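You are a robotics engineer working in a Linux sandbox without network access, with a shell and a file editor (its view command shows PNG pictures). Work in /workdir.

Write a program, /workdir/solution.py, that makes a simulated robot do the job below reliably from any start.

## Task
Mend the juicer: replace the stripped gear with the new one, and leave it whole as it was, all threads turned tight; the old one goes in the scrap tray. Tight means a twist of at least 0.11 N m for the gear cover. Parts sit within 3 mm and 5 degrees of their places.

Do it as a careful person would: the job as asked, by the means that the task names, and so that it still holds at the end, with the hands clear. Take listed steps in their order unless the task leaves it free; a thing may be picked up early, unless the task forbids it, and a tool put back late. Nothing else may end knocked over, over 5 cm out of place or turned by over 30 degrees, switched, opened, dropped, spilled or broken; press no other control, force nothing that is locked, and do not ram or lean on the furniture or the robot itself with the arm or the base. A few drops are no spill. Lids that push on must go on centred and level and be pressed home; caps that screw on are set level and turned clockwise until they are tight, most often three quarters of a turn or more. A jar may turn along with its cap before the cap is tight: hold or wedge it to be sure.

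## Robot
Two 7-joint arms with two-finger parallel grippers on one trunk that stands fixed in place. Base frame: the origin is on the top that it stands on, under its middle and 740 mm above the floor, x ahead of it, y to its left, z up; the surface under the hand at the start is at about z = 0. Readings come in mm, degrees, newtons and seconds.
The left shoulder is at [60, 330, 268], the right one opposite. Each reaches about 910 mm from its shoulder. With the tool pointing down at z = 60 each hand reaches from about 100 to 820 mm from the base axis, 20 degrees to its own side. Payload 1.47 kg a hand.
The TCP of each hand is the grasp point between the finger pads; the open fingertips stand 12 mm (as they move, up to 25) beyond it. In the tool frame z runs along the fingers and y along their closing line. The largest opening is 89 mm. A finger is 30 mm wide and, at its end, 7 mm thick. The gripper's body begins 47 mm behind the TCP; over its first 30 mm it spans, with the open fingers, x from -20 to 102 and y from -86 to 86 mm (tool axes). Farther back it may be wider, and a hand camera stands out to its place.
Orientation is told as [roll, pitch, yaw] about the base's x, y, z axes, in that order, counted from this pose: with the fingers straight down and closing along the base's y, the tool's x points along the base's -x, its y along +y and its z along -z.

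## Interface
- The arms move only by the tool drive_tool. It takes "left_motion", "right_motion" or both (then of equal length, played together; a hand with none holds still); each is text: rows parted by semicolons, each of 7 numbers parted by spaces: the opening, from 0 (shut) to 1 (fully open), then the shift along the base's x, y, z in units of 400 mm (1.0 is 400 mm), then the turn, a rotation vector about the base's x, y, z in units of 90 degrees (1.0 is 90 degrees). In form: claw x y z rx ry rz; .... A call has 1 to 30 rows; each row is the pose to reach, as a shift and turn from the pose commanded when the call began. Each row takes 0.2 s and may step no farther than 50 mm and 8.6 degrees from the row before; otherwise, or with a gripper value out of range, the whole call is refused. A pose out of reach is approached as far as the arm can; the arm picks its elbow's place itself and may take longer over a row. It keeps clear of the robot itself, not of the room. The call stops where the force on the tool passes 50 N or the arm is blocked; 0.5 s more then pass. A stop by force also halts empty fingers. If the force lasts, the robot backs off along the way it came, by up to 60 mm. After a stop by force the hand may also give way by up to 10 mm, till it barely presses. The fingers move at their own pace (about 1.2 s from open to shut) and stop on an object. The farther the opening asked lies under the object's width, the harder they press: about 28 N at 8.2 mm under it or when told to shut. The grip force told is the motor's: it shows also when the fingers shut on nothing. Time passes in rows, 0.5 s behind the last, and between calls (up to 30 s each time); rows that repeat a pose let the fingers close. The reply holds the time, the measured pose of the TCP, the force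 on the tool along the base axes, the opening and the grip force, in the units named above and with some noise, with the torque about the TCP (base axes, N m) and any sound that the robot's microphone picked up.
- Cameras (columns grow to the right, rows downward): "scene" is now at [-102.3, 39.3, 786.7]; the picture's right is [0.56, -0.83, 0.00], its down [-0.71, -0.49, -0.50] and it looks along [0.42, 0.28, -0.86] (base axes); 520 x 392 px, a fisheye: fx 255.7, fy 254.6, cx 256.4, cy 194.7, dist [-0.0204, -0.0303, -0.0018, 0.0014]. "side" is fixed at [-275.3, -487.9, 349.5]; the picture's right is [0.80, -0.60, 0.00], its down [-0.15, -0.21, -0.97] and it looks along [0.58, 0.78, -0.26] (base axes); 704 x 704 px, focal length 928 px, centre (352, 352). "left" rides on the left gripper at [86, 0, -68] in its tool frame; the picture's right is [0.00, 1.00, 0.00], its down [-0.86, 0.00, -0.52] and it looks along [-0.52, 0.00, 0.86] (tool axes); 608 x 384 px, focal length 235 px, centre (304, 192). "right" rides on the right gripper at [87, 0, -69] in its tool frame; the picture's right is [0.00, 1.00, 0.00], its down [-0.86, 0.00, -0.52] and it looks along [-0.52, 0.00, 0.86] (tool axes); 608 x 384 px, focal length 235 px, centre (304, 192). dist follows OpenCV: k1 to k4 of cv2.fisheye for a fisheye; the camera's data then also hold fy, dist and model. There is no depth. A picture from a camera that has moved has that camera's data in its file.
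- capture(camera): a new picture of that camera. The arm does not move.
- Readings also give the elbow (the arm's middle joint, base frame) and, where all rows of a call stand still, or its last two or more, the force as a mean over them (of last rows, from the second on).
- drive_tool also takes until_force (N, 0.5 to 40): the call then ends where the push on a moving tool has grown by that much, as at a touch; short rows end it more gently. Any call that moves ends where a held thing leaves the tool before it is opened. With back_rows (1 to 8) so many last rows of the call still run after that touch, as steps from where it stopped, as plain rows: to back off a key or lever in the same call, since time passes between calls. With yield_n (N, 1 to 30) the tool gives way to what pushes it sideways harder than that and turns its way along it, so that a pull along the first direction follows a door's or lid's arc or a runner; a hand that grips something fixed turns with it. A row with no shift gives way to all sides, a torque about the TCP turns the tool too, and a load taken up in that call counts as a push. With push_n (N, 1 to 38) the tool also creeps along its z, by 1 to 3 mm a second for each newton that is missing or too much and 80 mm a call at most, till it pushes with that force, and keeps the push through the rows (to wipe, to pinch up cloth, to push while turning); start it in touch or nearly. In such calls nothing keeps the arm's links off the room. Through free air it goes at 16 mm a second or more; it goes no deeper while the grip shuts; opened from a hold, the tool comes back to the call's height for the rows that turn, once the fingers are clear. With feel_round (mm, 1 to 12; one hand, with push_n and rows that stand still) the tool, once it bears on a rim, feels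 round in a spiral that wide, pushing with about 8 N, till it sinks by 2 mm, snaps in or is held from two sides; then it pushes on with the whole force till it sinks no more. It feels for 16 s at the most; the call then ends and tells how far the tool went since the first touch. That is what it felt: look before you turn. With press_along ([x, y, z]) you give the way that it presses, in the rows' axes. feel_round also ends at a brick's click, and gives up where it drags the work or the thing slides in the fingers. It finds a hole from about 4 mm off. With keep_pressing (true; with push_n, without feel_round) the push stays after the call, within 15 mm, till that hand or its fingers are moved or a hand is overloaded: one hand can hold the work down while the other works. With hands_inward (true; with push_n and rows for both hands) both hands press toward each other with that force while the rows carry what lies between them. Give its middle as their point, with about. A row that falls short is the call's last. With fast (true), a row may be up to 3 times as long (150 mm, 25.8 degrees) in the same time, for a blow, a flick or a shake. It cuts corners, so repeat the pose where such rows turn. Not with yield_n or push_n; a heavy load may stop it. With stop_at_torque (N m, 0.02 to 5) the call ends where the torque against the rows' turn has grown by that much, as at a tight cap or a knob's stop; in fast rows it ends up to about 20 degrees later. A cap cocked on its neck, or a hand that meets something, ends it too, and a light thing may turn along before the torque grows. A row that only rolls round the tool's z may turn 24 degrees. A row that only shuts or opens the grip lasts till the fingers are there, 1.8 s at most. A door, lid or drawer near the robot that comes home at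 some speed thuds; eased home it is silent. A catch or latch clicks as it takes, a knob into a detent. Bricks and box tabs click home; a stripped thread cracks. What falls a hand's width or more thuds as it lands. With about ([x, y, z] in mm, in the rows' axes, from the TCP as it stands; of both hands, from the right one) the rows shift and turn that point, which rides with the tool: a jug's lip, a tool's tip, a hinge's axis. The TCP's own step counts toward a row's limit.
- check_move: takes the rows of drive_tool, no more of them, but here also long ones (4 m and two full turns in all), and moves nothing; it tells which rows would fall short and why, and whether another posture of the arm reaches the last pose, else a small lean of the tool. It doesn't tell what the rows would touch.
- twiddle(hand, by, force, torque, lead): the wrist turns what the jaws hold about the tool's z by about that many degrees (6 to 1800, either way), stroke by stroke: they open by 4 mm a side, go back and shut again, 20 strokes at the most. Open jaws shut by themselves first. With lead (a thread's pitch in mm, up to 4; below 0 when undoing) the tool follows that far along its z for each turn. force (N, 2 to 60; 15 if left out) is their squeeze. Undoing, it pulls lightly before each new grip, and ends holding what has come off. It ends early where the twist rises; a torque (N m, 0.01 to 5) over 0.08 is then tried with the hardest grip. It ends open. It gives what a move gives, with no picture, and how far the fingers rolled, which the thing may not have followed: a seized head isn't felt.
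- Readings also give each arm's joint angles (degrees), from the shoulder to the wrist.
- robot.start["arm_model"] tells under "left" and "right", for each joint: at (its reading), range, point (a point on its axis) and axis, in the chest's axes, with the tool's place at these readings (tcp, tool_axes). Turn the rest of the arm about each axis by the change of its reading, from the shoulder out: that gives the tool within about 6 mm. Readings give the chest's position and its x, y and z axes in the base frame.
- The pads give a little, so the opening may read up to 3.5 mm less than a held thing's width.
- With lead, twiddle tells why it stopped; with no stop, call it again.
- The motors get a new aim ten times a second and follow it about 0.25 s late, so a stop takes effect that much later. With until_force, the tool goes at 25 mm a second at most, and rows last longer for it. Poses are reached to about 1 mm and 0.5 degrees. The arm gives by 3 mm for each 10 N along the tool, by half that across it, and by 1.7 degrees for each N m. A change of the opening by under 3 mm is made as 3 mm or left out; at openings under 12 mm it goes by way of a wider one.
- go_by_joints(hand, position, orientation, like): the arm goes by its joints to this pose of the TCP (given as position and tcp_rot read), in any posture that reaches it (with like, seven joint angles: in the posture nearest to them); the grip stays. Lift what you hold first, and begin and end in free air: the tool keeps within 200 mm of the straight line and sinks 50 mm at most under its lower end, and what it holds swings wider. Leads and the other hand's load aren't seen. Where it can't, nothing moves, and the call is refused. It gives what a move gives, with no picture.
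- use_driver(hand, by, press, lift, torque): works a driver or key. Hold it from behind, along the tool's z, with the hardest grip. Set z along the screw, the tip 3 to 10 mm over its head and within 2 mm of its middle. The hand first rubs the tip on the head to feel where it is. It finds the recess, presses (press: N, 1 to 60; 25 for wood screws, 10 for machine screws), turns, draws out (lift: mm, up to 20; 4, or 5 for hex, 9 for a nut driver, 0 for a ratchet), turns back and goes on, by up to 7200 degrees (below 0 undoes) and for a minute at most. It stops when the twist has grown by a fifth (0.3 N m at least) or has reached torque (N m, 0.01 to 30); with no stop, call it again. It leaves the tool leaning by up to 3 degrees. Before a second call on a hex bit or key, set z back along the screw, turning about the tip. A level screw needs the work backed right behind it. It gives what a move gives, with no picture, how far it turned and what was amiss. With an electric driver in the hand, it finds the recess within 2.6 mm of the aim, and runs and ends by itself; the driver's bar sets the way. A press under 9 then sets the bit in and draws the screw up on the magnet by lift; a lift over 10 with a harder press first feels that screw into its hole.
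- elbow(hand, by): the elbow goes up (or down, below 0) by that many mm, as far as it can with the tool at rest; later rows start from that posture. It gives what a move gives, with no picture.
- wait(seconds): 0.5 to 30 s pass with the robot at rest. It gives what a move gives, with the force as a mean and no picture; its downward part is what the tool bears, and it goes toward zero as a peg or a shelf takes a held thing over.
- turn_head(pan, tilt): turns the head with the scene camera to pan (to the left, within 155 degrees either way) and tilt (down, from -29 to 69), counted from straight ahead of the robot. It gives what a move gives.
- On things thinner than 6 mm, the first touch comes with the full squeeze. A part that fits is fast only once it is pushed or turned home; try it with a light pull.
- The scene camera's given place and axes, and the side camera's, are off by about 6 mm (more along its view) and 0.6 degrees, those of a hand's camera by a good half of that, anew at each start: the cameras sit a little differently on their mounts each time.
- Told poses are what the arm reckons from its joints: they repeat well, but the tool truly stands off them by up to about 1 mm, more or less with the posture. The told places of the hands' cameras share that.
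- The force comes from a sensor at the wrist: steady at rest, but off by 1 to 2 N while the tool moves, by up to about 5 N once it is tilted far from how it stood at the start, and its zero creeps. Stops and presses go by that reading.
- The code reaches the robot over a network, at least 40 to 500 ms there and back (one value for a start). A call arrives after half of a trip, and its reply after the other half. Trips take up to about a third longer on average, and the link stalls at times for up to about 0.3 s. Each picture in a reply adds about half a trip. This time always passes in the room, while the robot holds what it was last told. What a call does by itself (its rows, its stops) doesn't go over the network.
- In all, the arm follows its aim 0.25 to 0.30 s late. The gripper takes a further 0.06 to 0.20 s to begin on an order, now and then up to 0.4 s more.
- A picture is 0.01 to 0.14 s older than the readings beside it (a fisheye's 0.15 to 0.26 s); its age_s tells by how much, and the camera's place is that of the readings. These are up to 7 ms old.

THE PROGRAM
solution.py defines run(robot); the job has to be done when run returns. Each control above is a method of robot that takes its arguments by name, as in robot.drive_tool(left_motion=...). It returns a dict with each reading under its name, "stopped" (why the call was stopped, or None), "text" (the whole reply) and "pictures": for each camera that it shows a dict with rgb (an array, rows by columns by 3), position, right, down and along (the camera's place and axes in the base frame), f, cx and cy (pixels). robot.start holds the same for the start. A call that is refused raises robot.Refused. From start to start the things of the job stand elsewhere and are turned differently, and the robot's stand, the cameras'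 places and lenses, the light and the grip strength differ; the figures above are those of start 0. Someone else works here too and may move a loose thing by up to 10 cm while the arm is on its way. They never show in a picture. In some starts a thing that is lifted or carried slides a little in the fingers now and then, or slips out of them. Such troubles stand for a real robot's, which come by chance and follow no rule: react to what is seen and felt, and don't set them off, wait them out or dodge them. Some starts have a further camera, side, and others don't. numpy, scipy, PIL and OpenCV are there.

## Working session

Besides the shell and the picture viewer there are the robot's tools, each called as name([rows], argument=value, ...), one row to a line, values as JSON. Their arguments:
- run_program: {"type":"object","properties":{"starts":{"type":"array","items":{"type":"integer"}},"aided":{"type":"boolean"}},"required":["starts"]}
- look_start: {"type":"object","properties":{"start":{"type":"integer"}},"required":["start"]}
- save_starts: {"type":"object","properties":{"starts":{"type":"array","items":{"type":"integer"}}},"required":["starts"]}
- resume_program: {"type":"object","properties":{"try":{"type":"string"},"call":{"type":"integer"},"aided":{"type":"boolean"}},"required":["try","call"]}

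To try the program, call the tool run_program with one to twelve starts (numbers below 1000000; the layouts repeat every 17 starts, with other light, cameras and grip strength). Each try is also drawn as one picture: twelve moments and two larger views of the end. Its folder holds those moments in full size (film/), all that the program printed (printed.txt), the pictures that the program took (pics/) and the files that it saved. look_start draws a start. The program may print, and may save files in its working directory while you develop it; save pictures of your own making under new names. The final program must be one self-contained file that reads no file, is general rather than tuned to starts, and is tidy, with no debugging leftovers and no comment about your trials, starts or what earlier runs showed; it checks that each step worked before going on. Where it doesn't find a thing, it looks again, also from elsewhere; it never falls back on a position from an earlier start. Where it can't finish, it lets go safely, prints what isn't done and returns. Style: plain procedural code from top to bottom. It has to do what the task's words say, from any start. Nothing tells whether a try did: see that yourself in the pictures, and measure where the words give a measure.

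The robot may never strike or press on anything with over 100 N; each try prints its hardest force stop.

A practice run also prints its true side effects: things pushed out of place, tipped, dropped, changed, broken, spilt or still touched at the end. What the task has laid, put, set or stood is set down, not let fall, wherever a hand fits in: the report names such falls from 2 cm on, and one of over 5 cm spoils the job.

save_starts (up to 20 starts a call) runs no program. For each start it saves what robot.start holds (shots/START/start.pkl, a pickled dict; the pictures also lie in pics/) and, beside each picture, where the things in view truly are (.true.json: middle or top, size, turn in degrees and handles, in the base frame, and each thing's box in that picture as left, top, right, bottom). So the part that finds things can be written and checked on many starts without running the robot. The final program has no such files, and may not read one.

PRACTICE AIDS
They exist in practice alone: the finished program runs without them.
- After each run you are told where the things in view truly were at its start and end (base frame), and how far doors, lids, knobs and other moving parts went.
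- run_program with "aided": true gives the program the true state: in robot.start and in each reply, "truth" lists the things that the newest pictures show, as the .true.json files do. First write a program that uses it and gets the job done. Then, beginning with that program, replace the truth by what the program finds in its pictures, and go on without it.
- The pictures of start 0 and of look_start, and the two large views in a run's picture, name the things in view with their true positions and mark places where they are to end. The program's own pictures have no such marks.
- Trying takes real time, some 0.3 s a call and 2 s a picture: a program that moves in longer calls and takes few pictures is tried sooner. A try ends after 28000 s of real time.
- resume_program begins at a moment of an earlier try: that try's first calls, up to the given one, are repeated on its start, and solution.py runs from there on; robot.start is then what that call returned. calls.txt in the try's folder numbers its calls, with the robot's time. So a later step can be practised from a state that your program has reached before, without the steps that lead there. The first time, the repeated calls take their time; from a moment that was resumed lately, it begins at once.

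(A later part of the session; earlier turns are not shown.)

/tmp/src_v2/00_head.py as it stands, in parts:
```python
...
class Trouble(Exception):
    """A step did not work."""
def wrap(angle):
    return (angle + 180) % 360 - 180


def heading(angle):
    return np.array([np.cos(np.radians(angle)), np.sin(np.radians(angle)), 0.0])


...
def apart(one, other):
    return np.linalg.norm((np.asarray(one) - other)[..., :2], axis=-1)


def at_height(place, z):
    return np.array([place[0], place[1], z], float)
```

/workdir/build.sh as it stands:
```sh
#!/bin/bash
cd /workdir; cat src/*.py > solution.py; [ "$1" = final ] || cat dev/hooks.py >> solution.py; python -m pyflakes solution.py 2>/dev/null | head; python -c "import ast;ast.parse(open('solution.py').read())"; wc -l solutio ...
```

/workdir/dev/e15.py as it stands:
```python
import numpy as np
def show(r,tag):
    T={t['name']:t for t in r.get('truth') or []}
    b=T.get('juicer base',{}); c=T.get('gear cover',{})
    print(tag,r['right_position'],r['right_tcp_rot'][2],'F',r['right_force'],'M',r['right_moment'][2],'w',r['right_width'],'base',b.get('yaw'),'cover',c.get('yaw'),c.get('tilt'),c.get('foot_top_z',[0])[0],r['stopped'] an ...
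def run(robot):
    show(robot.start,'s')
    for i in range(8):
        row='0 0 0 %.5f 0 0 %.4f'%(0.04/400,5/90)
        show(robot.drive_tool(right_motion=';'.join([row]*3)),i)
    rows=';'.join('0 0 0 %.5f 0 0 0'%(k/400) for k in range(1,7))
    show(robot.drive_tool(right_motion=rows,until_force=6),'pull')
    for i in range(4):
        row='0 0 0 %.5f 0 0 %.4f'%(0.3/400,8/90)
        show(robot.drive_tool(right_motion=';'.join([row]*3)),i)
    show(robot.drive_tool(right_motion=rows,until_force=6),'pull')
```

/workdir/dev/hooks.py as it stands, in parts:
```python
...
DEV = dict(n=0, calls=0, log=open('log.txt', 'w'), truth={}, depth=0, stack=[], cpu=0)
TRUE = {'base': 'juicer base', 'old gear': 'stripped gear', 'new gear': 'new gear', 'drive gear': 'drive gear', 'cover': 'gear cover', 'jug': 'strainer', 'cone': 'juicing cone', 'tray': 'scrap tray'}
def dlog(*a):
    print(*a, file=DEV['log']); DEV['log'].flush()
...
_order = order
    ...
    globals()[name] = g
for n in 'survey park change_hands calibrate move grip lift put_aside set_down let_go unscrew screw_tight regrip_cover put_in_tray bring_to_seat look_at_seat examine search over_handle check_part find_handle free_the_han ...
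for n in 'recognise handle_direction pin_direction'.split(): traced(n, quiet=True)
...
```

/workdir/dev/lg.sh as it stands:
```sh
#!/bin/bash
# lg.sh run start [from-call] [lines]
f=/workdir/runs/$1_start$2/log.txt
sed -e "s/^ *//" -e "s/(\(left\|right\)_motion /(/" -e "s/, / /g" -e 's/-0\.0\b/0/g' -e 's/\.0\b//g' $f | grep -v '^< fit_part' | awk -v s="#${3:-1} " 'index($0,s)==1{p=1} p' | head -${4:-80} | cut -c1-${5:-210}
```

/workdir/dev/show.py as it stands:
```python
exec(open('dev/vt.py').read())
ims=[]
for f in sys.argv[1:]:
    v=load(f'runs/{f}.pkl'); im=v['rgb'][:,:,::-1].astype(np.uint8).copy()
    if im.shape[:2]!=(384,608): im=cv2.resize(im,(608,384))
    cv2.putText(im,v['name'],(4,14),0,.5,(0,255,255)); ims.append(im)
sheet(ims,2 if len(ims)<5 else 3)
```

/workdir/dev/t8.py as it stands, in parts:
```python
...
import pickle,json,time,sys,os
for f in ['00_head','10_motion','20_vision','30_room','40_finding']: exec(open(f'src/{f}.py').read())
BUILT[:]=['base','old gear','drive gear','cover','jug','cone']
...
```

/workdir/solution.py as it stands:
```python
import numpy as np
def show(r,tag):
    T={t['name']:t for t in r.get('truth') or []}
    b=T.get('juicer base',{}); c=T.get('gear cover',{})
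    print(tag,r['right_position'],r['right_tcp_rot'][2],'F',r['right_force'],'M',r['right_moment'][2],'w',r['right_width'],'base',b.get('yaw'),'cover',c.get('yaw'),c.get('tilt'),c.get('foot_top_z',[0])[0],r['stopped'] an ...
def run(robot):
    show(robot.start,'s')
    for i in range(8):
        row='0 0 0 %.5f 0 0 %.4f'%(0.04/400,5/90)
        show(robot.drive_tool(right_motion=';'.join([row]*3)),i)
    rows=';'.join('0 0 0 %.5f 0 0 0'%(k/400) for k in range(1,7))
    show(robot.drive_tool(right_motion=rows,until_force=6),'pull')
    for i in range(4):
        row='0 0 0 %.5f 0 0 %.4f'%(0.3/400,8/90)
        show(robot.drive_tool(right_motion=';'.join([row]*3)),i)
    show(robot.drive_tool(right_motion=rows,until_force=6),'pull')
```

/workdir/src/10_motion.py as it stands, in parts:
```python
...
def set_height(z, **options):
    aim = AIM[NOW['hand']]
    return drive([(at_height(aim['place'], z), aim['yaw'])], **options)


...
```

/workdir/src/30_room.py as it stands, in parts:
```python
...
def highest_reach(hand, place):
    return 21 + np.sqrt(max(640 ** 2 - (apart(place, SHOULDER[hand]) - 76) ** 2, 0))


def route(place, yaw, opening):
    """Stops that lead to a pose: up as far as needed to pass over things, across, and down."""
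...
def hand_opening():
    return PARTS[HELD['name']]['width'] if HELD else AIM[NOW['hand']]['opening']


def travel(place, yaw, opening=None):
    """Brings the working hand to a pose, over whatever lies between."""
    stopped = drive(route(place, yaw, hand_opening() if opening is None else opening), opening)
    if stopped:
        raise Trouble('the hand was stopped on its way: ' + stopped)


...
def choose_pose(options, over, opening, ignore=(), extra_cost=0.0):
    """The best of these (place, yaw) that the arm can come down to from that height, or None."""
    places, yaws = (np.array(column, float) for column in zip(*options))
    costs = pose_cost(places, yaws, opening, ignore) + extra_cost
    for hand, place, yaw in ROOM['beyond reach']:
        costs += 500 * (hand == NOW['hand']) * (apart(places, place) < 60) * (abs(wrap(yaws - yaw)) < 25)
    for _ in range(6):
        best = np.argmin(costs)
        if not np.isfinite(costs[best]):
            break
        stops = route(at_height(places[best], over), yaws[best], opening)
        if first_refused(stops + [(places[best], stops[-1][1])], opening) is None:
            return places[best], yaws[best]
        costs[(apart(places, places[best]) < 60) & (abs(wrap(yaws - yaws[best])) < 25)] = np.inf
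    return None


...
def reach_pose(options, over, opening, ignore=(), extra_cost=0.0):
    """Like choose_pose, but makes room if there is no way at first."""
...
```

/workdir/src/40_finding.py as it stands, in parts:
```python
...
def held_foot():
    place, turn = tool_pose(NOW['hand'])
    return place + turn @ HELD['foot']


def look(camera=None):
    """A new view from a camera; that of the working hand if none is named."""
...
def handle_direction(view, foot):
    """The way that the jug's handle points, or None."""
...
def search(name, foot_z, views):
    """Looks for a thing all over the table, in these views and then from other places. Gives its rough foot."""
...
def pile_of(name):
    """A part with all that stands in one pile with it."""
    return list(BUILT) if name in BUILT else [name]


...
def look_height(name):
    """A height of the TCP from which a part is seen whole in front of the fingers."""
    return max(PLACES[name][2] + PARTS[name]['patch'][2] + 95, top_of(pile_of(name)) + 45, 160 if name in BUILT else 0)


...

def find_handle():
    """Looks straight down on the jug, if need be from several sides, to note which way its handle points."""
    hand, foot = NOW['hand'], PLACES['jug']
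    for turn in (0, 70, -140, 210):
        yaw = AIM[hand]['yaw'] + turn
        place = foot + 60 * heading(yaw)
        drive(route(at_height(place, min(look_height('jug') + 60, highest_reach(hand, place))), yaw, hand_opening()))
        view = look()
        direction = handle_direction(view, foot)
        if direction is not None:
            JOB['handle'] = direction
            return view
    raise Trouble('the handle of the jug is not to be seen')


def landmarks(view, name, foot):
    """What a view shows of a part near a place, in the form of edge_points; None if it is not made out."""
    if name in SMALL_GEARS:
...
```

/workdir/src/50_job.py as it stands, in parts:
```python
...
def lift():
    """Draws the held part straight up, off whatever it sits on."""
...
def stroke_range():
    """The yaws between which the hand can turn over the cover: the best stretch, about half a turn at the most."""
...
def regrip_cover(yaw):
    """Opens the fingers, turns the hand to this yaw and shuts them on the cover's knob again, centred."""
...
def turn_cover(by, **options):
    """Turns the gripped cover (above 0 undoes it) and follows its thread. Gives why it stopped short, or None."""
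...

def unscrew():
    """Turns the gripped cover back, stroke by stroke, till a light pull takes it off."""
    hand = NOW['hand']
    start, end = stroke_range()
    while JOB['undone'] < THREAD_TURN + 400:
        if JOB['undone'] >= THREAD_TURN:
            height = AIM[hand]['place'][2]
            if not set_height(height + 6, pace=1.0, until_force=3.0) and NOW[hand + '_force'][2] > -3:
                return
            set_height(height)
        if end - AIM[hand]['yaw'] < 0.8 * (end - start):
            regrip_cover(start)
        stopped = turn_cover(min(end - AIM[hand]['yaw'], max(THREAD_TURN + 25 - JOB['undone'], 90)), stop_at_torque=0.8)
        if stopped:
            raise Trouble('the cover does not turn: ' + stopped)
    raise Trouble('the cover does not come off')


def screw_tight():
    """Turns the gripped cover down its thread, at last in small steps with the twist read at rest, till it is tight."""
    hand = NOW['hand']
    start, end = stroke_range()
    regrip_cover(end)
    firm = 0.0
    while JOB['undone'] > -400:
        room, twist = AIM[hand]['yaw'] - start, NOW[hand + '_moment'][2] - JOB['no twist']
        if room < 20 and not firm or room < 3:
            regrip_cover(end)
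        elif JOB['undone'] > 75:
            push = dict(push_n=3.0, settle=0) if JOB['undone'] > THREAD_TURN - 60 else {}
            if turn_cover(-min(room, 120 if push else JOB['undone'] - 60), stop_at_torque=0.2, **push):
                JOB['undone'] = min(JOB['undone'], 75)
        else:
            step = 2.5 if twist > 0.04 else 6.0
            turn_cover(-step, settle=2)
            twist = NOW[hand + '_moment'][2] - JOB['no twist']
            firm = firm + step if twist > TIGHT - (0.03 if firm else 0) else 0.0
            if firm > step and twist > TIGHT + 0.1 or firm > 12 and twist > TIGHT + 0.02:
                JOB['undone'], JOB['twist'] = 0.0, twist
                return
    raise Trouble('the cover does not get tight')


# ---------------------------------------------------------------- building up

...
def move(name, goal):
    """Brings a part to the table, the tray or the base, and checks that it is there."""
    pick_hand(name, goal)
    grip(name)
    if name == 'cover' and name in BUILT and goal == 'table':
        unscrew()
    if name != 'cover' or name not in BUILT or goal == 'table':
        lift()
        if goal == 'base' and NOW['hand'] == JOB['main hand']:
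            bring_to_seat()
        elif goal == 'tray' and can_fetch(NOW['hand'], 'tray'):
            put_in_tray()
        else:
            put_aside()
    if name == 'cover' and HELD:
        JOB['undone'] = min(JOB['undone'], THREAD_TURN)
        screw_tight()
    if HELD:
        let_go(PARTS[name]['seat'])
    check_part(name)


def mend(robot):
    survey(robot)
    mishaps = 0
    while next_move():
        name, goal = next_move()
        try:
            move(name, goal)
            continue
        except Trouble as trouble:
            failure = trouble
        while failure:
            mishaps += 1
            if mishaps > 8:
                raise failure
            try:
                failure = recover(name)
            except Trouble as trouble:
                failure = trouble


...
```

```bash
cd /workdir && python - <<'E'
s=open('dev/e15.py').read()
s=s[:s.index('def run')]+'''def run(robot):
    show(robot.start,'s')
    for i in range(5):
        row='0 0 0 %.5f 0 0 0'%(0.7/400)
        show(robot.drive_tool(right_motion=';'.join([row]*3)),i)
    for i in range(4):
        row='0 0 0 0 0 0 %.4f'%(3/90)
        show(robot.drive_tool(right_motion=';'.join([row]*3)),'turn')
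'''
open('solution.py','w').write(s)
E
```

```text
(no output)
```

resume_program(try="022_start32", call=109, aided=true)

```text
start 32: the program ran to its end; ended at 175 s after 9 calls; force stops 0; side effects: press cover is still touched; picture: runs/024_start32/film.png
truly, at the start (base frame, mm): juicer base middle [193.0, 58.0, 40.0], turned -52.0 degrees; new gear middle [109.0, -83.0, 10.0], turned -84.0 degrees; juice jug middle [199.0, 49.0, 115.0], turned -52.0 degrees; strainer middle [193.0, 58.0, 147.0], turned -52.0 degrees; juicing cone middle [193.0, 58.0, 165.0], turned -52.0 degrees; gear cover middle [193.0, 58.0, 87.0], turned -52.0 degrees; press scrap top [192.0, -216.0, 4.0], turned 104.0 degrees; juicer leaflet middle [573.0, 262.0, 133.0], turned -88.0 degrees; scrap tray middle [192.0, -216.0, 13.0], turned 104.0 degrees
truly, at the end (base frame, mm): juicer base middle [193.0, 58.0, 40.0], turned -52.0 degrees; new gear middle [109.0, -83.0, 10.0], turned -84.0 degrees; drive gear middle [192.0, 58.0, 122.0], turned -53.0 degrees; juice jug middle [237.0, 226.0, 26.0], turned -52.0 degrees; strainer middle [231.0, 234.0, 58.0], turned -52.0 degrees; juicing cone middle [66.0, 129.0, 26.0], turned -52.0 degrees; gear cover middle [193.0, 58.0, 94.0], turned 161.0 degrees; press scrap top [192.0, -216.0, 4.0], turned 104.0 degrees; scrap tray middle [192.0, -216.0, 13.0], turned 104.0 degrees; juicer leaflet middle [573.0, 262.0, 133.0], turned -88.0 degrees
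s [192.4, 58.4, 131.3] 165.0 F [-0.1, 0.0, 0.2] M 0.01 w 37.5 base -52.0 cover 150.0 0 67.0 None []
0 [192.4, 58.4, 131.3] 165.0 F [-0.1, 0.0, 0.2] M 0.0 w 37.5 base -52.0 cover 150.0 0 67.0 None []
1 [192.4, 58.4, 131.3] 165.0 F [0.2, 0.9, -2.8] M 0.0 w 37.5 base -52.0 cover 150.0 0 67.0 None []
2 [192.7, 58.2, 133.0] 165.0 F [-0.2, 0.2, -0.9] M 0.0 w 37.5 base -52.0 cover 150.0 0 69.0 None []
3 [192.6, 58.0, 133.5] 165.0 F [-0.4, 0.2, -0.8] M 0.0 w 37.5 base -52.0 cover 150.0 0 69.0 None []
4 [192.5, 58.1, 134.4] 165.0 F [-0.7, 0.4, -0.8] M 0.0 w 37.5 base -52.0 cover 150.0 0 70.0 None []
turn [192.7, 58.1, 134.0] 168.0 F [-0.4, 0.0, -0.9] M 0.0 w 37.5 base -52.0 cover 153.0 0 69.0 None []
turn [192.7, 58.1, 133.7] 170.7 F [-0.2, 0.2, -0.7] M 0.0 w 37.5 base -52.0 cover 155.0 0 69.0 None []
turn [192.7, 58.2, 134.2] 174.1 F [-0.3, 0.2, -1.3] M -0.01 w 37.5 base -52.0 cover 159.0 0 70.0 None []
turn [192.7, 58.2, 133.9] 176.7 F [-0.7, 0.4, -0.9] M -0.01 w 37.5 base -52.0 cover 161.0 0 69.0 None []
```

```bash
cd /workdir && cat > dev/tight.py <<'E'
import re,glob,sys
for f in sorted(glob.glob('runs/%s/log.txt'%sys.argv[1])):
    L=open(f).read().split('\n')
    try: a=max(i for i,l in enumerate(L) if '> screw_tight' in l); b=max(i for i,l in enumerate(L) if '< screw_tight' in l)
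    except ValueError: continue
    tot=0; prev=None; out=[]; base=[]
    for l in L[a:b]:
        m=re.search(r'\] \[(\S+), (\S+), (\S+)\] F \[(\S+), (\S+), (\S+)\] M \[(\S+), (\S+), (\S+)\] w (\S+)',l)
        if 'T juicer base' in l: out.append('B'+l.split('yaw')[1].split()[0])
        if not m: continue
        yaw,mz,w=float(m[3]),float(m[9]),float(m[10])
        if w<45 and prev is not None:
            d=(prev-yaw+90)%360-90; tot+=d
            if tot>490: out.append('%d:%d'%(tot,round(mz*100)))
        prev=yaw if w<45 else None
        if w>45 and tot>490 and out[-1]!='|': out.append('|')
    print(f.split('/')[1][4:],' '.join(out))
E
python dev/tight.py '022_*'; python dev/tight.py '019_*'
```

```text
start19 492:-2 497:2 504:2 509:-2 515:-4 521:-5 527:14 530:4 532:14 535:19 537:18 540:2 546:19 548:16 551:8 553:14
start22 491:4 497:3 503:4 509:3 515:4 521:8 524:12 526:13 529:17 531:16 534:21 536:17 539:19
start23 491:2 497:2 503:1 509:2 515:4 517:6 520:8 522:9 525:12 528:14 530:14 532:17 535:19
start24 492:3 498:3 504:2 510:1 516:6 518:7 521:8 523:11 526:12 528:16 530:17 533:16 535:14
start25 492:2 498:1 504:1 510:1 516:5 518:6 521:8 523:10 526:10 528:13 530:14 533:17 535:19 538:18
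start26 491:-2 497:-2 503:2 509:-3 515:0 521:1 527:11 530:13 532:15 535:16
start27 491:2 497:-2 503:2 509:2 515:4 521:5 523:8 526:12 528:13 531:17 533:15 536:9 538:17
start28 491:-3 497:-2 503:-2 509:-2 515:0 521:4 527:14 529:13 532:17 534:18
start29 492:1 498:1 504:2 510:2 516:4 522:9 524:11 527:12 529:15 531:16 534:17 536:18
start30 491:1 497:1 503:1 509:1 515:3 521:8 523:10 526:12 529:14 531:17 533:18 536:19
start31 491:0 497:2 504:2 509:1 515:5 521:9 524:13 526:14 529:15 531:17 533:20
start32 492:3 498:1 504:2 510:2 516:2 522:6 528:9 B21.0 530:14 533:16 535:17 538:20 540:20
start0 491:0 497:1 503:1 509:1 515:1 521:6 523:7 526:10 528:11 531:13 533:15 535:17 538:18
start12 491:-2 497:-1 503:-3 509:0 515:-2 521:7 523:10 526:9 529:13 531:15 533:15 536:16 538:19
start13 492:3 498:2 504:3 510:2 516:6 518:8 520:8 523:3 529:8 531:12 534:15 B90.0 537:14 539:17 541:19
start14 491:2 497:1 504:1 B138.0 510:2 516:5 518:7 520:9 523:11 525:13 528:11 531:17 533:18 535:19
start15 492:2 498:3 504:3 510:3 516:5 522:9 524:13 527:15 529:13 532:20 534:20
start16 491:0 497:-2 504:-2 509:-2 | 515:5 521:10 524:11 526:14 528:15 531:17 533:18 536:18
start20 492:-1 498:-2 504:-1 510:-1 516:0 522:6 524:9 527:10 529:11 532:14 534:15 536:17 539:16 541:19
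start21 492:0 498:1 504:1 510:1 516:4 518:5 520:8 523:10 525:11 528:13 530:15 533:16
start6 491:2 498:1 504:1 510:2 515:4 518:7 520:8 523:10 525:10 528:11 530:12 532:16 535:19 537:18
```

```bash
cd /workdir && cat dev/seat.py | head -30; python dev/seat.py '022_start*' | cut -c1-230 | head -70
```

```text
import sys,re,glob,numpy as np
for f in sorted(sum([glob.glob('runs/%s/log.txt'%a) for a in sys.argv[1:]],[]),key=lambda s:(s[:8],int(s.split('start')[1].split('/')[0]))):
    out=[]; inside=False; name=''
    for l in open(f):
        l=l.strip()
        if l.startswith('> move'): name=l[7:12]
        if l.startswith('> bring_to_seat'): inside=True; out.append('|'+name)
        if l.startswith(('> let_go','> screw','> recover')): inside=False
        if inside and l.startswith('#') and 'motion 30' not in l and ('until_force' in l or 'feel_round' in l or 'push_n' in l):
            p=re.search(r'\)\) \[(.*?)\]',l)[1].split(', '); F=re.search(r' F \[(.*?)\]',l)[1].split(', ')
            m=re.search(r'first touch: \[(.*?)\]',l)
            out.append('z'+p[2]+('' if not m else ' feel('+m[1].replace(',','')+')')+(' F(%s)'%' '.join(F) if np.hypot(float(F[0]),float(F[1]))>2.5 else ''))
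    print(f[5:-8].replace('_start','s'),' '.join(out))
022s19 |new g z93.2 |drive z142.0 z138.9 z131.9 |cover z134.5 |jug b z134.0 |cone  z167.3
022s22 |new g z109.4 z93.0 feel(-2.6 1.0 -16.2) z93.2 |drive z131.3 |cover z130.6 |jug b |jug b z134.3 |cone  z167.5
022s23 |new g z108.4 z93.5 feel(-0.1 1.0 -15.0) z93.6 |drive z149.6 z146.4 z139.3 z139.0 feel(-1.2 0.2 -0.3) F(1.5 6.0 5.9) z139.0 F(2.2 2.4 2.2) z138.7 feel(1.6 0.3 -0.5) F(-1.4 2.4 7.6) |drive z140.6 z140.9 z141.3 z131.0 feel(-0
022s24 |new g z108.1 z93.1 feel(-0.3 -0.4 -14.9) z93.0 |drive z131.7 |cover z130.7 |jug b z134.3 |cone  z167.5
022s25 |new g z93.2 |drive z134.7 |cover z130.2 |jug b z133.9 |cone  z167.5
022s26 |new g z94.0 |drive z141.3 z138.3 z131.5 |cover z131.5 |jug b z134.2 |cone  z167.7
022s27 |new g z108.0 z93.2 feel(-0.1 -0.5 -14.7) z93.2 |drive z141.1 z138.9 z131.9 |cover z130.4 |jug b z134.4 |cone  z167.1
022s28 |new g z107.7 z92.7 feel(0.0 -1.0 -14.8) z92.8 |drive z144.8 z142.2 z135.7 |cover z130.3 |jug b z133.8 |cone  z166.7
022s29 |new g z108.9 z93.6 feel(-0.8 -0.8 -15.0) z93.5 |drive z140.1 z138.0 z131.2 |cover z131.1 |jug b z134.2 |cone  z167.3
022s30 |new g z108.2 z93.1 feel(-0.3 -0.3 -14.7) z93.0 |drive z131.1 |cover z130.6 F(2.6 -1.9 -2.2) |jug b z134.0 |cone  z167.4
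022s31 |new g z108.2 z93.6 feel(-0.4 0.4 -14.8) z93.4 |drive z131.8 |cover z130.5 |jug b z133.9 |cone  z168.0
022s32 |new g z93.5 |drive z141.7 z138.0 z131.5 |cover z131.0 |jug b z134.0 |cone  z167.8
```

```bash
cd /workdir && dev/lg.sh 022 26 160 16 240; dev/lg.sh 022 22 220 22 240 | grep -v check_m
```

```text
#160 t263.9 drive ((2)) [142.5 -13.6 35.5] [0 -0.1 -105.3] F [-0.2 -0.1 0.7] M [0 -0.02 -0.01] w 22.4 J7 1.6 
H stripped gear in tool [-1.4 -0.1 22.5] tilt 0 footz 4
#161 t265.6 drive ((5)) [142.3 -13.2 107] [0 0 -105.3] F [-0.1 0 0.1] M [0 -0.02 -0.01] w 22.4 J7 4.3 
> check_part old gear
> examine old gear
#162 check_move every row is in reach
#163 t270.6 drive ((21)) [142.4 -14 107.4] [-0.1 -0.1 -15.3] F [-0.2 0.1 0.1] M [-0.01 -0.02 0] w 22.4 J7 -78.3 
#164 capture v029
< recognise old gear [142.4 -13.9 4] = [142.1 -13.9 4] err [0.1 1.1]
< examine old gear = {..} 
> move new gear base
> grip new gear
> examine new gear
#165 check_move every row is in reach
#166 t275.6 drive ((19)) [163 130.5 102.9] [0.1 0.1 -90.2] F [-0.1 0.1 0.2] M [-0.02 0 -0.01] w 22.4 J7 -16.7 
#167 capture v030
#220 t410.9 drive ((2)) [520 -41.5 45.3] [0.1 -0.1 76.1] F [0.1 -0.1 -0.6] M [-0.01 0.01 0.05] w 10.6 J7 -67.1 
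> lift 
#221 t412.6 drive ((4) (until_force 9.00)) [520 -41.4 63] [0.1 -0.3 76] F [0.3 0.1 -2.2] M [0.11 0.01 0.01] w 10.6 J7 -66.7 
H juice jug in tool [75.9 -0.4 18.6] tilt 0 footz 18
H strainer in tool [87.1 -0.1 -13.5] tilt 0 footz 62
> bring_to_seat 
#223 t414.9 drive ((12)) [519.7 -41.7 182.3] [-0.2 -0.1 76.1] F [0.3 0 -0.6] M [-0.01 0.05 0.01] w 0 J7 -65.9 stopped in row 4 (left hand): the held thing left the tool; the commanded pose is now the measured one
H juice jug in tool [66.7 1.3 156.2] tilt 0 footz 0
H strainer in tool [78 1.5 124.2] tilt 0 footz 44
!! Trouble('the hand was stopped on its way: stopped in row 4 (left hand): the held thing left the tool; the commanded pose is now the measured one')
> recover jug
> free_the_hand 
#224 t416.2 drive ((2)) [519.8 -41.6 182.5] [-0.2 -0.1 76.1] F [0.2 0 -0.6] M [-0.01 0.04 0.01] w 36.1 J7 -65.8 
#225 t418.1 drive ((5)) [519.9 -41.3 260.6] [-0.2 -0.1 76.1] F [0 0.2 -0.7] M [-0.02 0 0.01] w 36.1 J7 -65.6 
> find_again jug [499.1 -125.4 0]
#226 t419.6 drive ((3)) [519.1 -41.9 329.8] [0.1 0 76] F [0.1 0.5 -0.6] M [-0.07 0.03 0.02] w 36.1 J7 -65.5 
#227 capture v034
< recognise jug [499.1 -125.4 0] 220 = [500.9 -116.3 0] err [0.9 0.7]
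> check_part jug
> examine jug
```

```bash
cd /workdir && grep -n "T new gear" runs/022_start26/log.txt | sed 's/  */ /g'; dev/lg.sh 022 26 167 16 240; python dev/show.py 022_start26/v030 022_start26/v031
```

```text
7: T new gear [165.0 118.0 10.0] tilt 0 yaw -96.0 footz 0.0 
353: T new gear [243.0 152.0 10.0] tilt 0 yaw -103.0 footz 0.0 moved 85
355: T new gear [246.0 153.0 10.0] tilt 0 yaw -103.0 footz 0.0 moved 3
#167 capture v030
< recognise new gear [162.9 130 0] = [165.2 119.1 0] err [0.2 1.1]
< examine new gear = {..} 
#168 t277.4 drive ((4)) [164.9 118.8 49.7] [0.1 0 -90.1] F [-0.2 0 0.2] M [0.01 -0.03 -0.01] w 22.4 J7 -19.6 
T new gear [243 152 10] tilt 0 yaw -103 footz 0 moved 85
#169 t280.3 drive ((11) (until_force 2.50)) [165.2 118.6 28.1] [0.1 0.1 -90.1] F [-0.2 0.2 0.2] M [-0.03 -0.03 0] w 22.4 J7 -21 
T new gear [246 153 10] tilt 0 yaw -103 footz 0 moved 3
!! Trouble('the fingers did not come down round the new gear')
> recover new gear
> free_the_hand 
#170 t281.6 drive ((2)) [165.3 118.7 28.1] [0.1 0.1 -90.1] F [-0.2 0.2 0.2] M [-0.03 -0.03 0] w 30.4 J7 -21 
#171 t284.9 drive ((13)) [165.2 118.5 260.4] [0.1 0.1 -90.2] F [-0.1 0.1 0.2] M [-0.02 -0.01 -0.01] w 30.4 J7 -12.1 
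> find_again new gear [165.2 119.1 0]
#172 t286.2 drive ((3)) [165.5 118.7 330.4] [-0.3 -0.1 -90.3] F [-0.2 0.2 0.1] M [-0.02 -0.02 0] w 30.4 J7 -12.3 
#173 capture v031
< recognise new gear [165.2 119.1 0] 220 = [247.7 153.5 0] err [1.7 0.5]
```

View /workdir/pics/a.png

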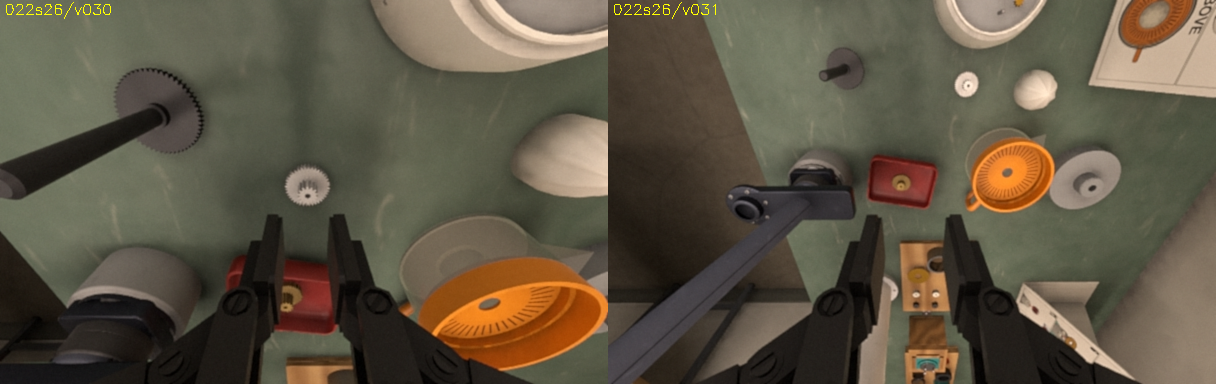

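```bash
cd /workdir && cat > dev/slips.py <<'E'
import re,glob,sys
for f in sorted(sum([glob.glob('runs/%s/log.txt'%a) for a in sys.argv[1:]],[])):
    L=[l.strip() for l in open(f)]
    for i,l in enumerate(L):
        if l.startswith('#') and 'held thing left' in l:
            mv=[x for x in L[:i] if x.startswith('> move')][-1:]
            prev=[x for x in L[:i] if x.startswith('#') and 'drive' in x][-1]
            pos=lambda x: re.search(r'\)\) \[(.*?)\]',x)[1]
            h=[x for x in L[i+1:i+4] if x.startswith('H')][:1]
            print(f[5:-8].replace('_start','s'),mv[0][7:] if mv else '', '|',pos(prev),'->',pos(l),'row',re.search(r'in row (\d+)',l)[1],'of',re.search(r'motion (\d+)',l)[1],'|',h[0].split('in tool')[1] if h else '', 'thud' if 'thud' in l else '')
E
python dev/slips.py '01[5-9]_*' '02[0-2]_*'
```

```text
015s0  | 311.3, 191.7, 136.3 -> 311.3, 191.9, 185.4 row 5 of 11 |  [0.9 -0.2 94.4] tilt 0 footz 67.0 
016s0  | 274.1, 114.0, 134.4 -> 274.0, 114.1, 231.3 row 9 of 10 |  [74.5 0.2 116.7] tilt 0 footz 89.0 
019s13 jug table | 327.4, -38.5, 133.9 -> 328.0, -38.9, 202.6 row 15 of 21 |  [73.1 -0.4 87.6] tilt 0 footz 89.0 
019s13 jug table | 387.3, -172.6, 184.0 -> 383.8, -167.5, 256.8 row 4 of 5 |  
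019s22 cover table | 336.1, -193.5, 257.0 -> 229.6, 85.4, 92.1 row 14 of 15 |  [2.3 27.3 67.1] tilt 0 footz 0.0 
019s23 jug table | 333.2, 20.1, 134.3 -> 333.5, 20.3, 172.8 row 8 of 21 |  [73.1 -0.4 57.9] tilt 0 footz 89.0 
019s6 cone base | 199.9, -155.5, 46.2 -> 200.1, -155.0, 153.2 row 4 of 12 |  [0.4 0.4 127.2] tilt 0 footz 0.0 
022s22 jug base | 520.0, -41.4, 63.0 -> 519.7, -41.7, 182.3 row 4 of 12 |  [66.7 1.3 156.2] tilt 0 footz 0.0 
022s23 cone table | 309.0, -62.4, 220.5 -> 199.3, -155.1, 172.1 row 7 of 11 |  [10.8 -156.9 146.1] tilt 0 footz 0.0 thud
022s26 cover table | 258.1, 269.1, 137.6 -> 258.1, 269.5, 223.1 row 18 of 24 |  [-0.8 -0.6 132.1] tilt 0 footz 67.0 
022s32 cover table | 192.6, 57.9, 138.0 -> 192.2, 57.7, 177.6 row 9 of 24 |  [-0.5 0.4 86.6] tilt 0 footz 67.0 
```

```bash
cd /workdir && cat > dev/ed.py <<'E'
H,M,V,R,F,J=['/workdir/src/%s.py'%x for x in ('00_head','10_motion','20_vision','30_room','40_finding','50_job')]
def sub(f,a,b,n=1):
    s=open(f).read(); assert s.count(a)>=1,(f,a); assert n==0 or s.count(a)==n,(f,a,s.count(a)); open(f,'w').write(s.replace(a,b))
def put(f,name,text):
    """replace a whole function"""
    s=open(f).read(); a=s.index('def %s('%name); b=s.find('\n\n\n',a)
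    open(f,'w').write(s[:a]+text.strip('\n')+(s[b:] if b>0 else '\n'))
E
python - <<'E'
exec(open('dev/ed.py').read())
put(F,'find_handle','''
def find_handle():
    """Looks straight down on the jug, if need be from several sides, to note which way its handle points."""
    foot = PLACES['jug']
    for turn in (0, 100, -100):
        liked = AIM[NOW['hand']]['yaw'] + turn
        poses = [(at_height(foot + 60 * heading(yaw), look_height('jug') + rise), yaw)
                 for rise in (50, 0) for yaw in liked + np.arange(0, 360, 30)]
        costs = np.array([abs(wrap(yaw - liked)) / 25 - place[2] / 25 for place, yaw in poses])
        travel(*reach_pose(poses, None, hand_opening(), pile_of('jug'), costs))
        view = look()
        direction = handle_direction(view, foot)
        if direction is not None:
            JOB['handle'] = direction
            return view
    raise Trouble('the handle of the jug is not to be seen')
''')
sub(R,"""    for hand, place, yaw in ROOM['beyond reach']:""","""    costs += 5 * np.maximum(places[:, 2] - highest_reach(NOW['hand'], places), 0)
    for hand, place, yaw in ROOM['beyond reach']:""")
sub(R,"route(at_height(places[best], over), yaws[best], opening)","route(at_height(places[best], over or places[best][2]), yaws[best], opening)")
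sub(R,"np.sqrt(max(640 ** 2 - (apart(place, SHOULDER[hand]) - 76) ** 2, 0))","np.sqrt(np.maximum(640 ** 2 - (apart(place, SHOULDER[hand]) - 76) ** 2, 0))")
put(J,'unscrew','''
def unscrew():
    """Turns the gripped cover back, stroke by stroke, till a light pull takes it off."""
    hand = NOW['hand']
    start, end = stroke_range()
    while JOB['undone'] < THREAD_TURN + 400:
        if JOB['undone'] >= THREAD_TURN:
            height = AIM[hand]['place'][2]
            if not set_height(height + 6, pace=1.0, until_force=6.0) and NOW[hand + '_force'][2] > -3:
                return
            set_height(height)
        turn = max(THREAD_TURN + 25 - JOB['undone'], 30)
        if end - AIM[hand]['yaw'] < min(turn, 0.8 * (end - start)):
            regrip_cover(start)
        stopped = turn_cover(min(end - AIM[hand]['yaw'], turn), stop_at_torque=0.8)
        if stopped:
            raise Trouble('the cover does not turn: ' + stopped)
    raise Trouble('the cover does not come off')
''')
put(J,'screw_tight','''
def screw_tight():
    """Turns the gripped cover down its thread, at last in small steps with the twist read at rest, till it is tight."""
    hand = NOW['hand']
    start, end = stroke_range()
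    regrip_cover(end)
    twists, stiff = [], False
    while JOB['undone'] > -400:
        room = AIM[hand]['yaw'] - start
        if room < (3 if twists else 20):
            regrip_cover(end)
        elif JOB['undone'] > 75 and not stiff:
            push = dict(push_n=3.0, settle=0) if JOB['undone'] > THREAD_TURN - 60 else {}
            stiff = turn_cover(-min(room, 120 if push else JOB['undone'] - 60), stop_at_torque=0.2, **push)
        else:
            turn_cover(-2.5 if stiff or twists else -6.0, settle=2)
            twist = NOW[hand + '_moment'][2] - JOB['no twist']
            stiff = twist > 0.04
            twists += [twist] if twist > TIGHT else []
            if sum(each > TIGHT + 0.04 for each in twists) > 2 or len(twists) > 7:
                if JOB['undone'] > 150:
                    raise Trouble('the cover jams on its thread')
                JOB['undone'], JOB['twist'] = 0.0, sorted(twists)[-2]
                return
    raise Trouble('the cover does not get tight')
''')
sub(J,"""    if name == 'cover' and name in BUILT and goal == 'table':
        unscrew()
    if name != 'cover' or name not in BUILT or goal == 'table':
        lift()""","""    on_thread = name == 'cover' and name in BUILT
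    if on_thread and (goal == 'table' or JOB['undone'] > 150):
        unscrew()
        on_thread = False
    if not on_thread:
        lift()""")
sub(J,"mishaps > 8","mishaps > 12")
E
cat > dev/inject.py <<'E'


# ================= fault injection =================
import os, random
RNG = random.Random(int(abs(1000 * sum(np.array([1.0])))))
INJ = dict(p=0.5, n=0, parts=('cone', 'jug', 'cover', 'drive gear', 'old gear', 'new gear'), most=99, seeded=False)
_order2 = order
def order(control, **kw):
    h = NOW.get('hand')
    if not INJ['seeded']:
        RNG.seed(int(np.asarray(NOW['pictures']['scene']['rgb'], np.int64).sum()) + INJ.get('salt', 0)); INJ['seeded'] = True
    key = '%s_motion' % h
    if (control == 'drive_tool' and HELD.get('name') in INJ['parts'] and set(kw) == {key} and INJ['n'] < INJ['most']
            and any(s.startswith(('set_down', 'bring_to_seat', 'put_in_tray')) for s in DEV['stack']) and not DEV['stack'][-1].startswith('let_go')
            and not any(s.startswith('recover') for s in DEV['stack'])):
        rows = [r.split() for r in kw[key].split(';')]
        if len(rows) > 4 and float(rows[0][0]) == 0 and RNG.random() < INJ['p']:
            k = RNG.randrange(0, len(rows) - 2); name = HELD['name']; INJ['n'] += 1
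            rows = rows[:k + 3]
            for r in rows[k:]: r[0] = '%.3f' % ((PARTS[name]['width'] + 12) / FULL_OPENING)
            _order2(control, **{key: ';'.join(' '.join(r) for r in rows)})
            foot = held_foot()
            r = _order2(control, **{key: ';'.join(['0 0 0 0 0 0 0'] * 8)})
            r = dict(r, stopped='injected')
            t = [t for t in _order('capture', camera='scene').get('truth') or [] if t['name'] == TRUE[name]] or [t for t in _order('capture', camera=h).get('truth') or [] if t['name'] == TRUE[name]]
            msg = 'DROP %s h%.0f r%.0f' % (name, foot[2], apart(foot, PLACES['base'])) + (' -> tilt %s z%.0f r%.0f d%.0f' % (t[0]['tilt'], t[0]['foot_top_z'][0], apart(t[0]['centre'], PLACES['base']), apart(t[0]['centre'], foot)) if t else ' unseen')
            dlog(msg); print(msg, '#%d' % DEV['calls'])
            return r
    return _order2(control, **kw)
E
cat > build.sh <<'E'
#!/bin/bash
cd /workdir; cat src/*.py > solution.py; [ "$1" = final ] || cat dev/hooks.py >> solution.py; [ "$1" = inject ] && { cat dev/inject.py >> solution.py; echo "INJ.update($2)" >> solution.py; }; python -m pyflakes solution.py 2>/dev/null | head; python -c "import ast;ast.parse(open('solution.py').read())"; wc -l solution.py
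E
sed -i "s/print('t%.0f #%d' % (DEV.get('clock', 0), DEV\['calls'\]), '!!', .*$/DEV['told'] = DEV.get('told', 0) + 1; 'injected' in str(e) or DEV['told'] > 9 or print('#%d' % DEV['calls'], '!!', '\/'.join(s.split(' [')[0].strip() for s in DEV['stack'])[-60:], str(e)[:60])/" dev/hooks.py; grep -n "told" dev/hooks.py | cut -c1-150; ./build.sh inject "p=0.6"
```

```text
55:            if not getattr(e, 'told', 0):
56:                e.told = 1; dlog('   ' * DEV['depth'] + '!! ' + repr(e)); DEV['told'] = DEV.get('told', 0) + 1; 'injected' in str(e) or DEV['told']
1548 solution.py
```

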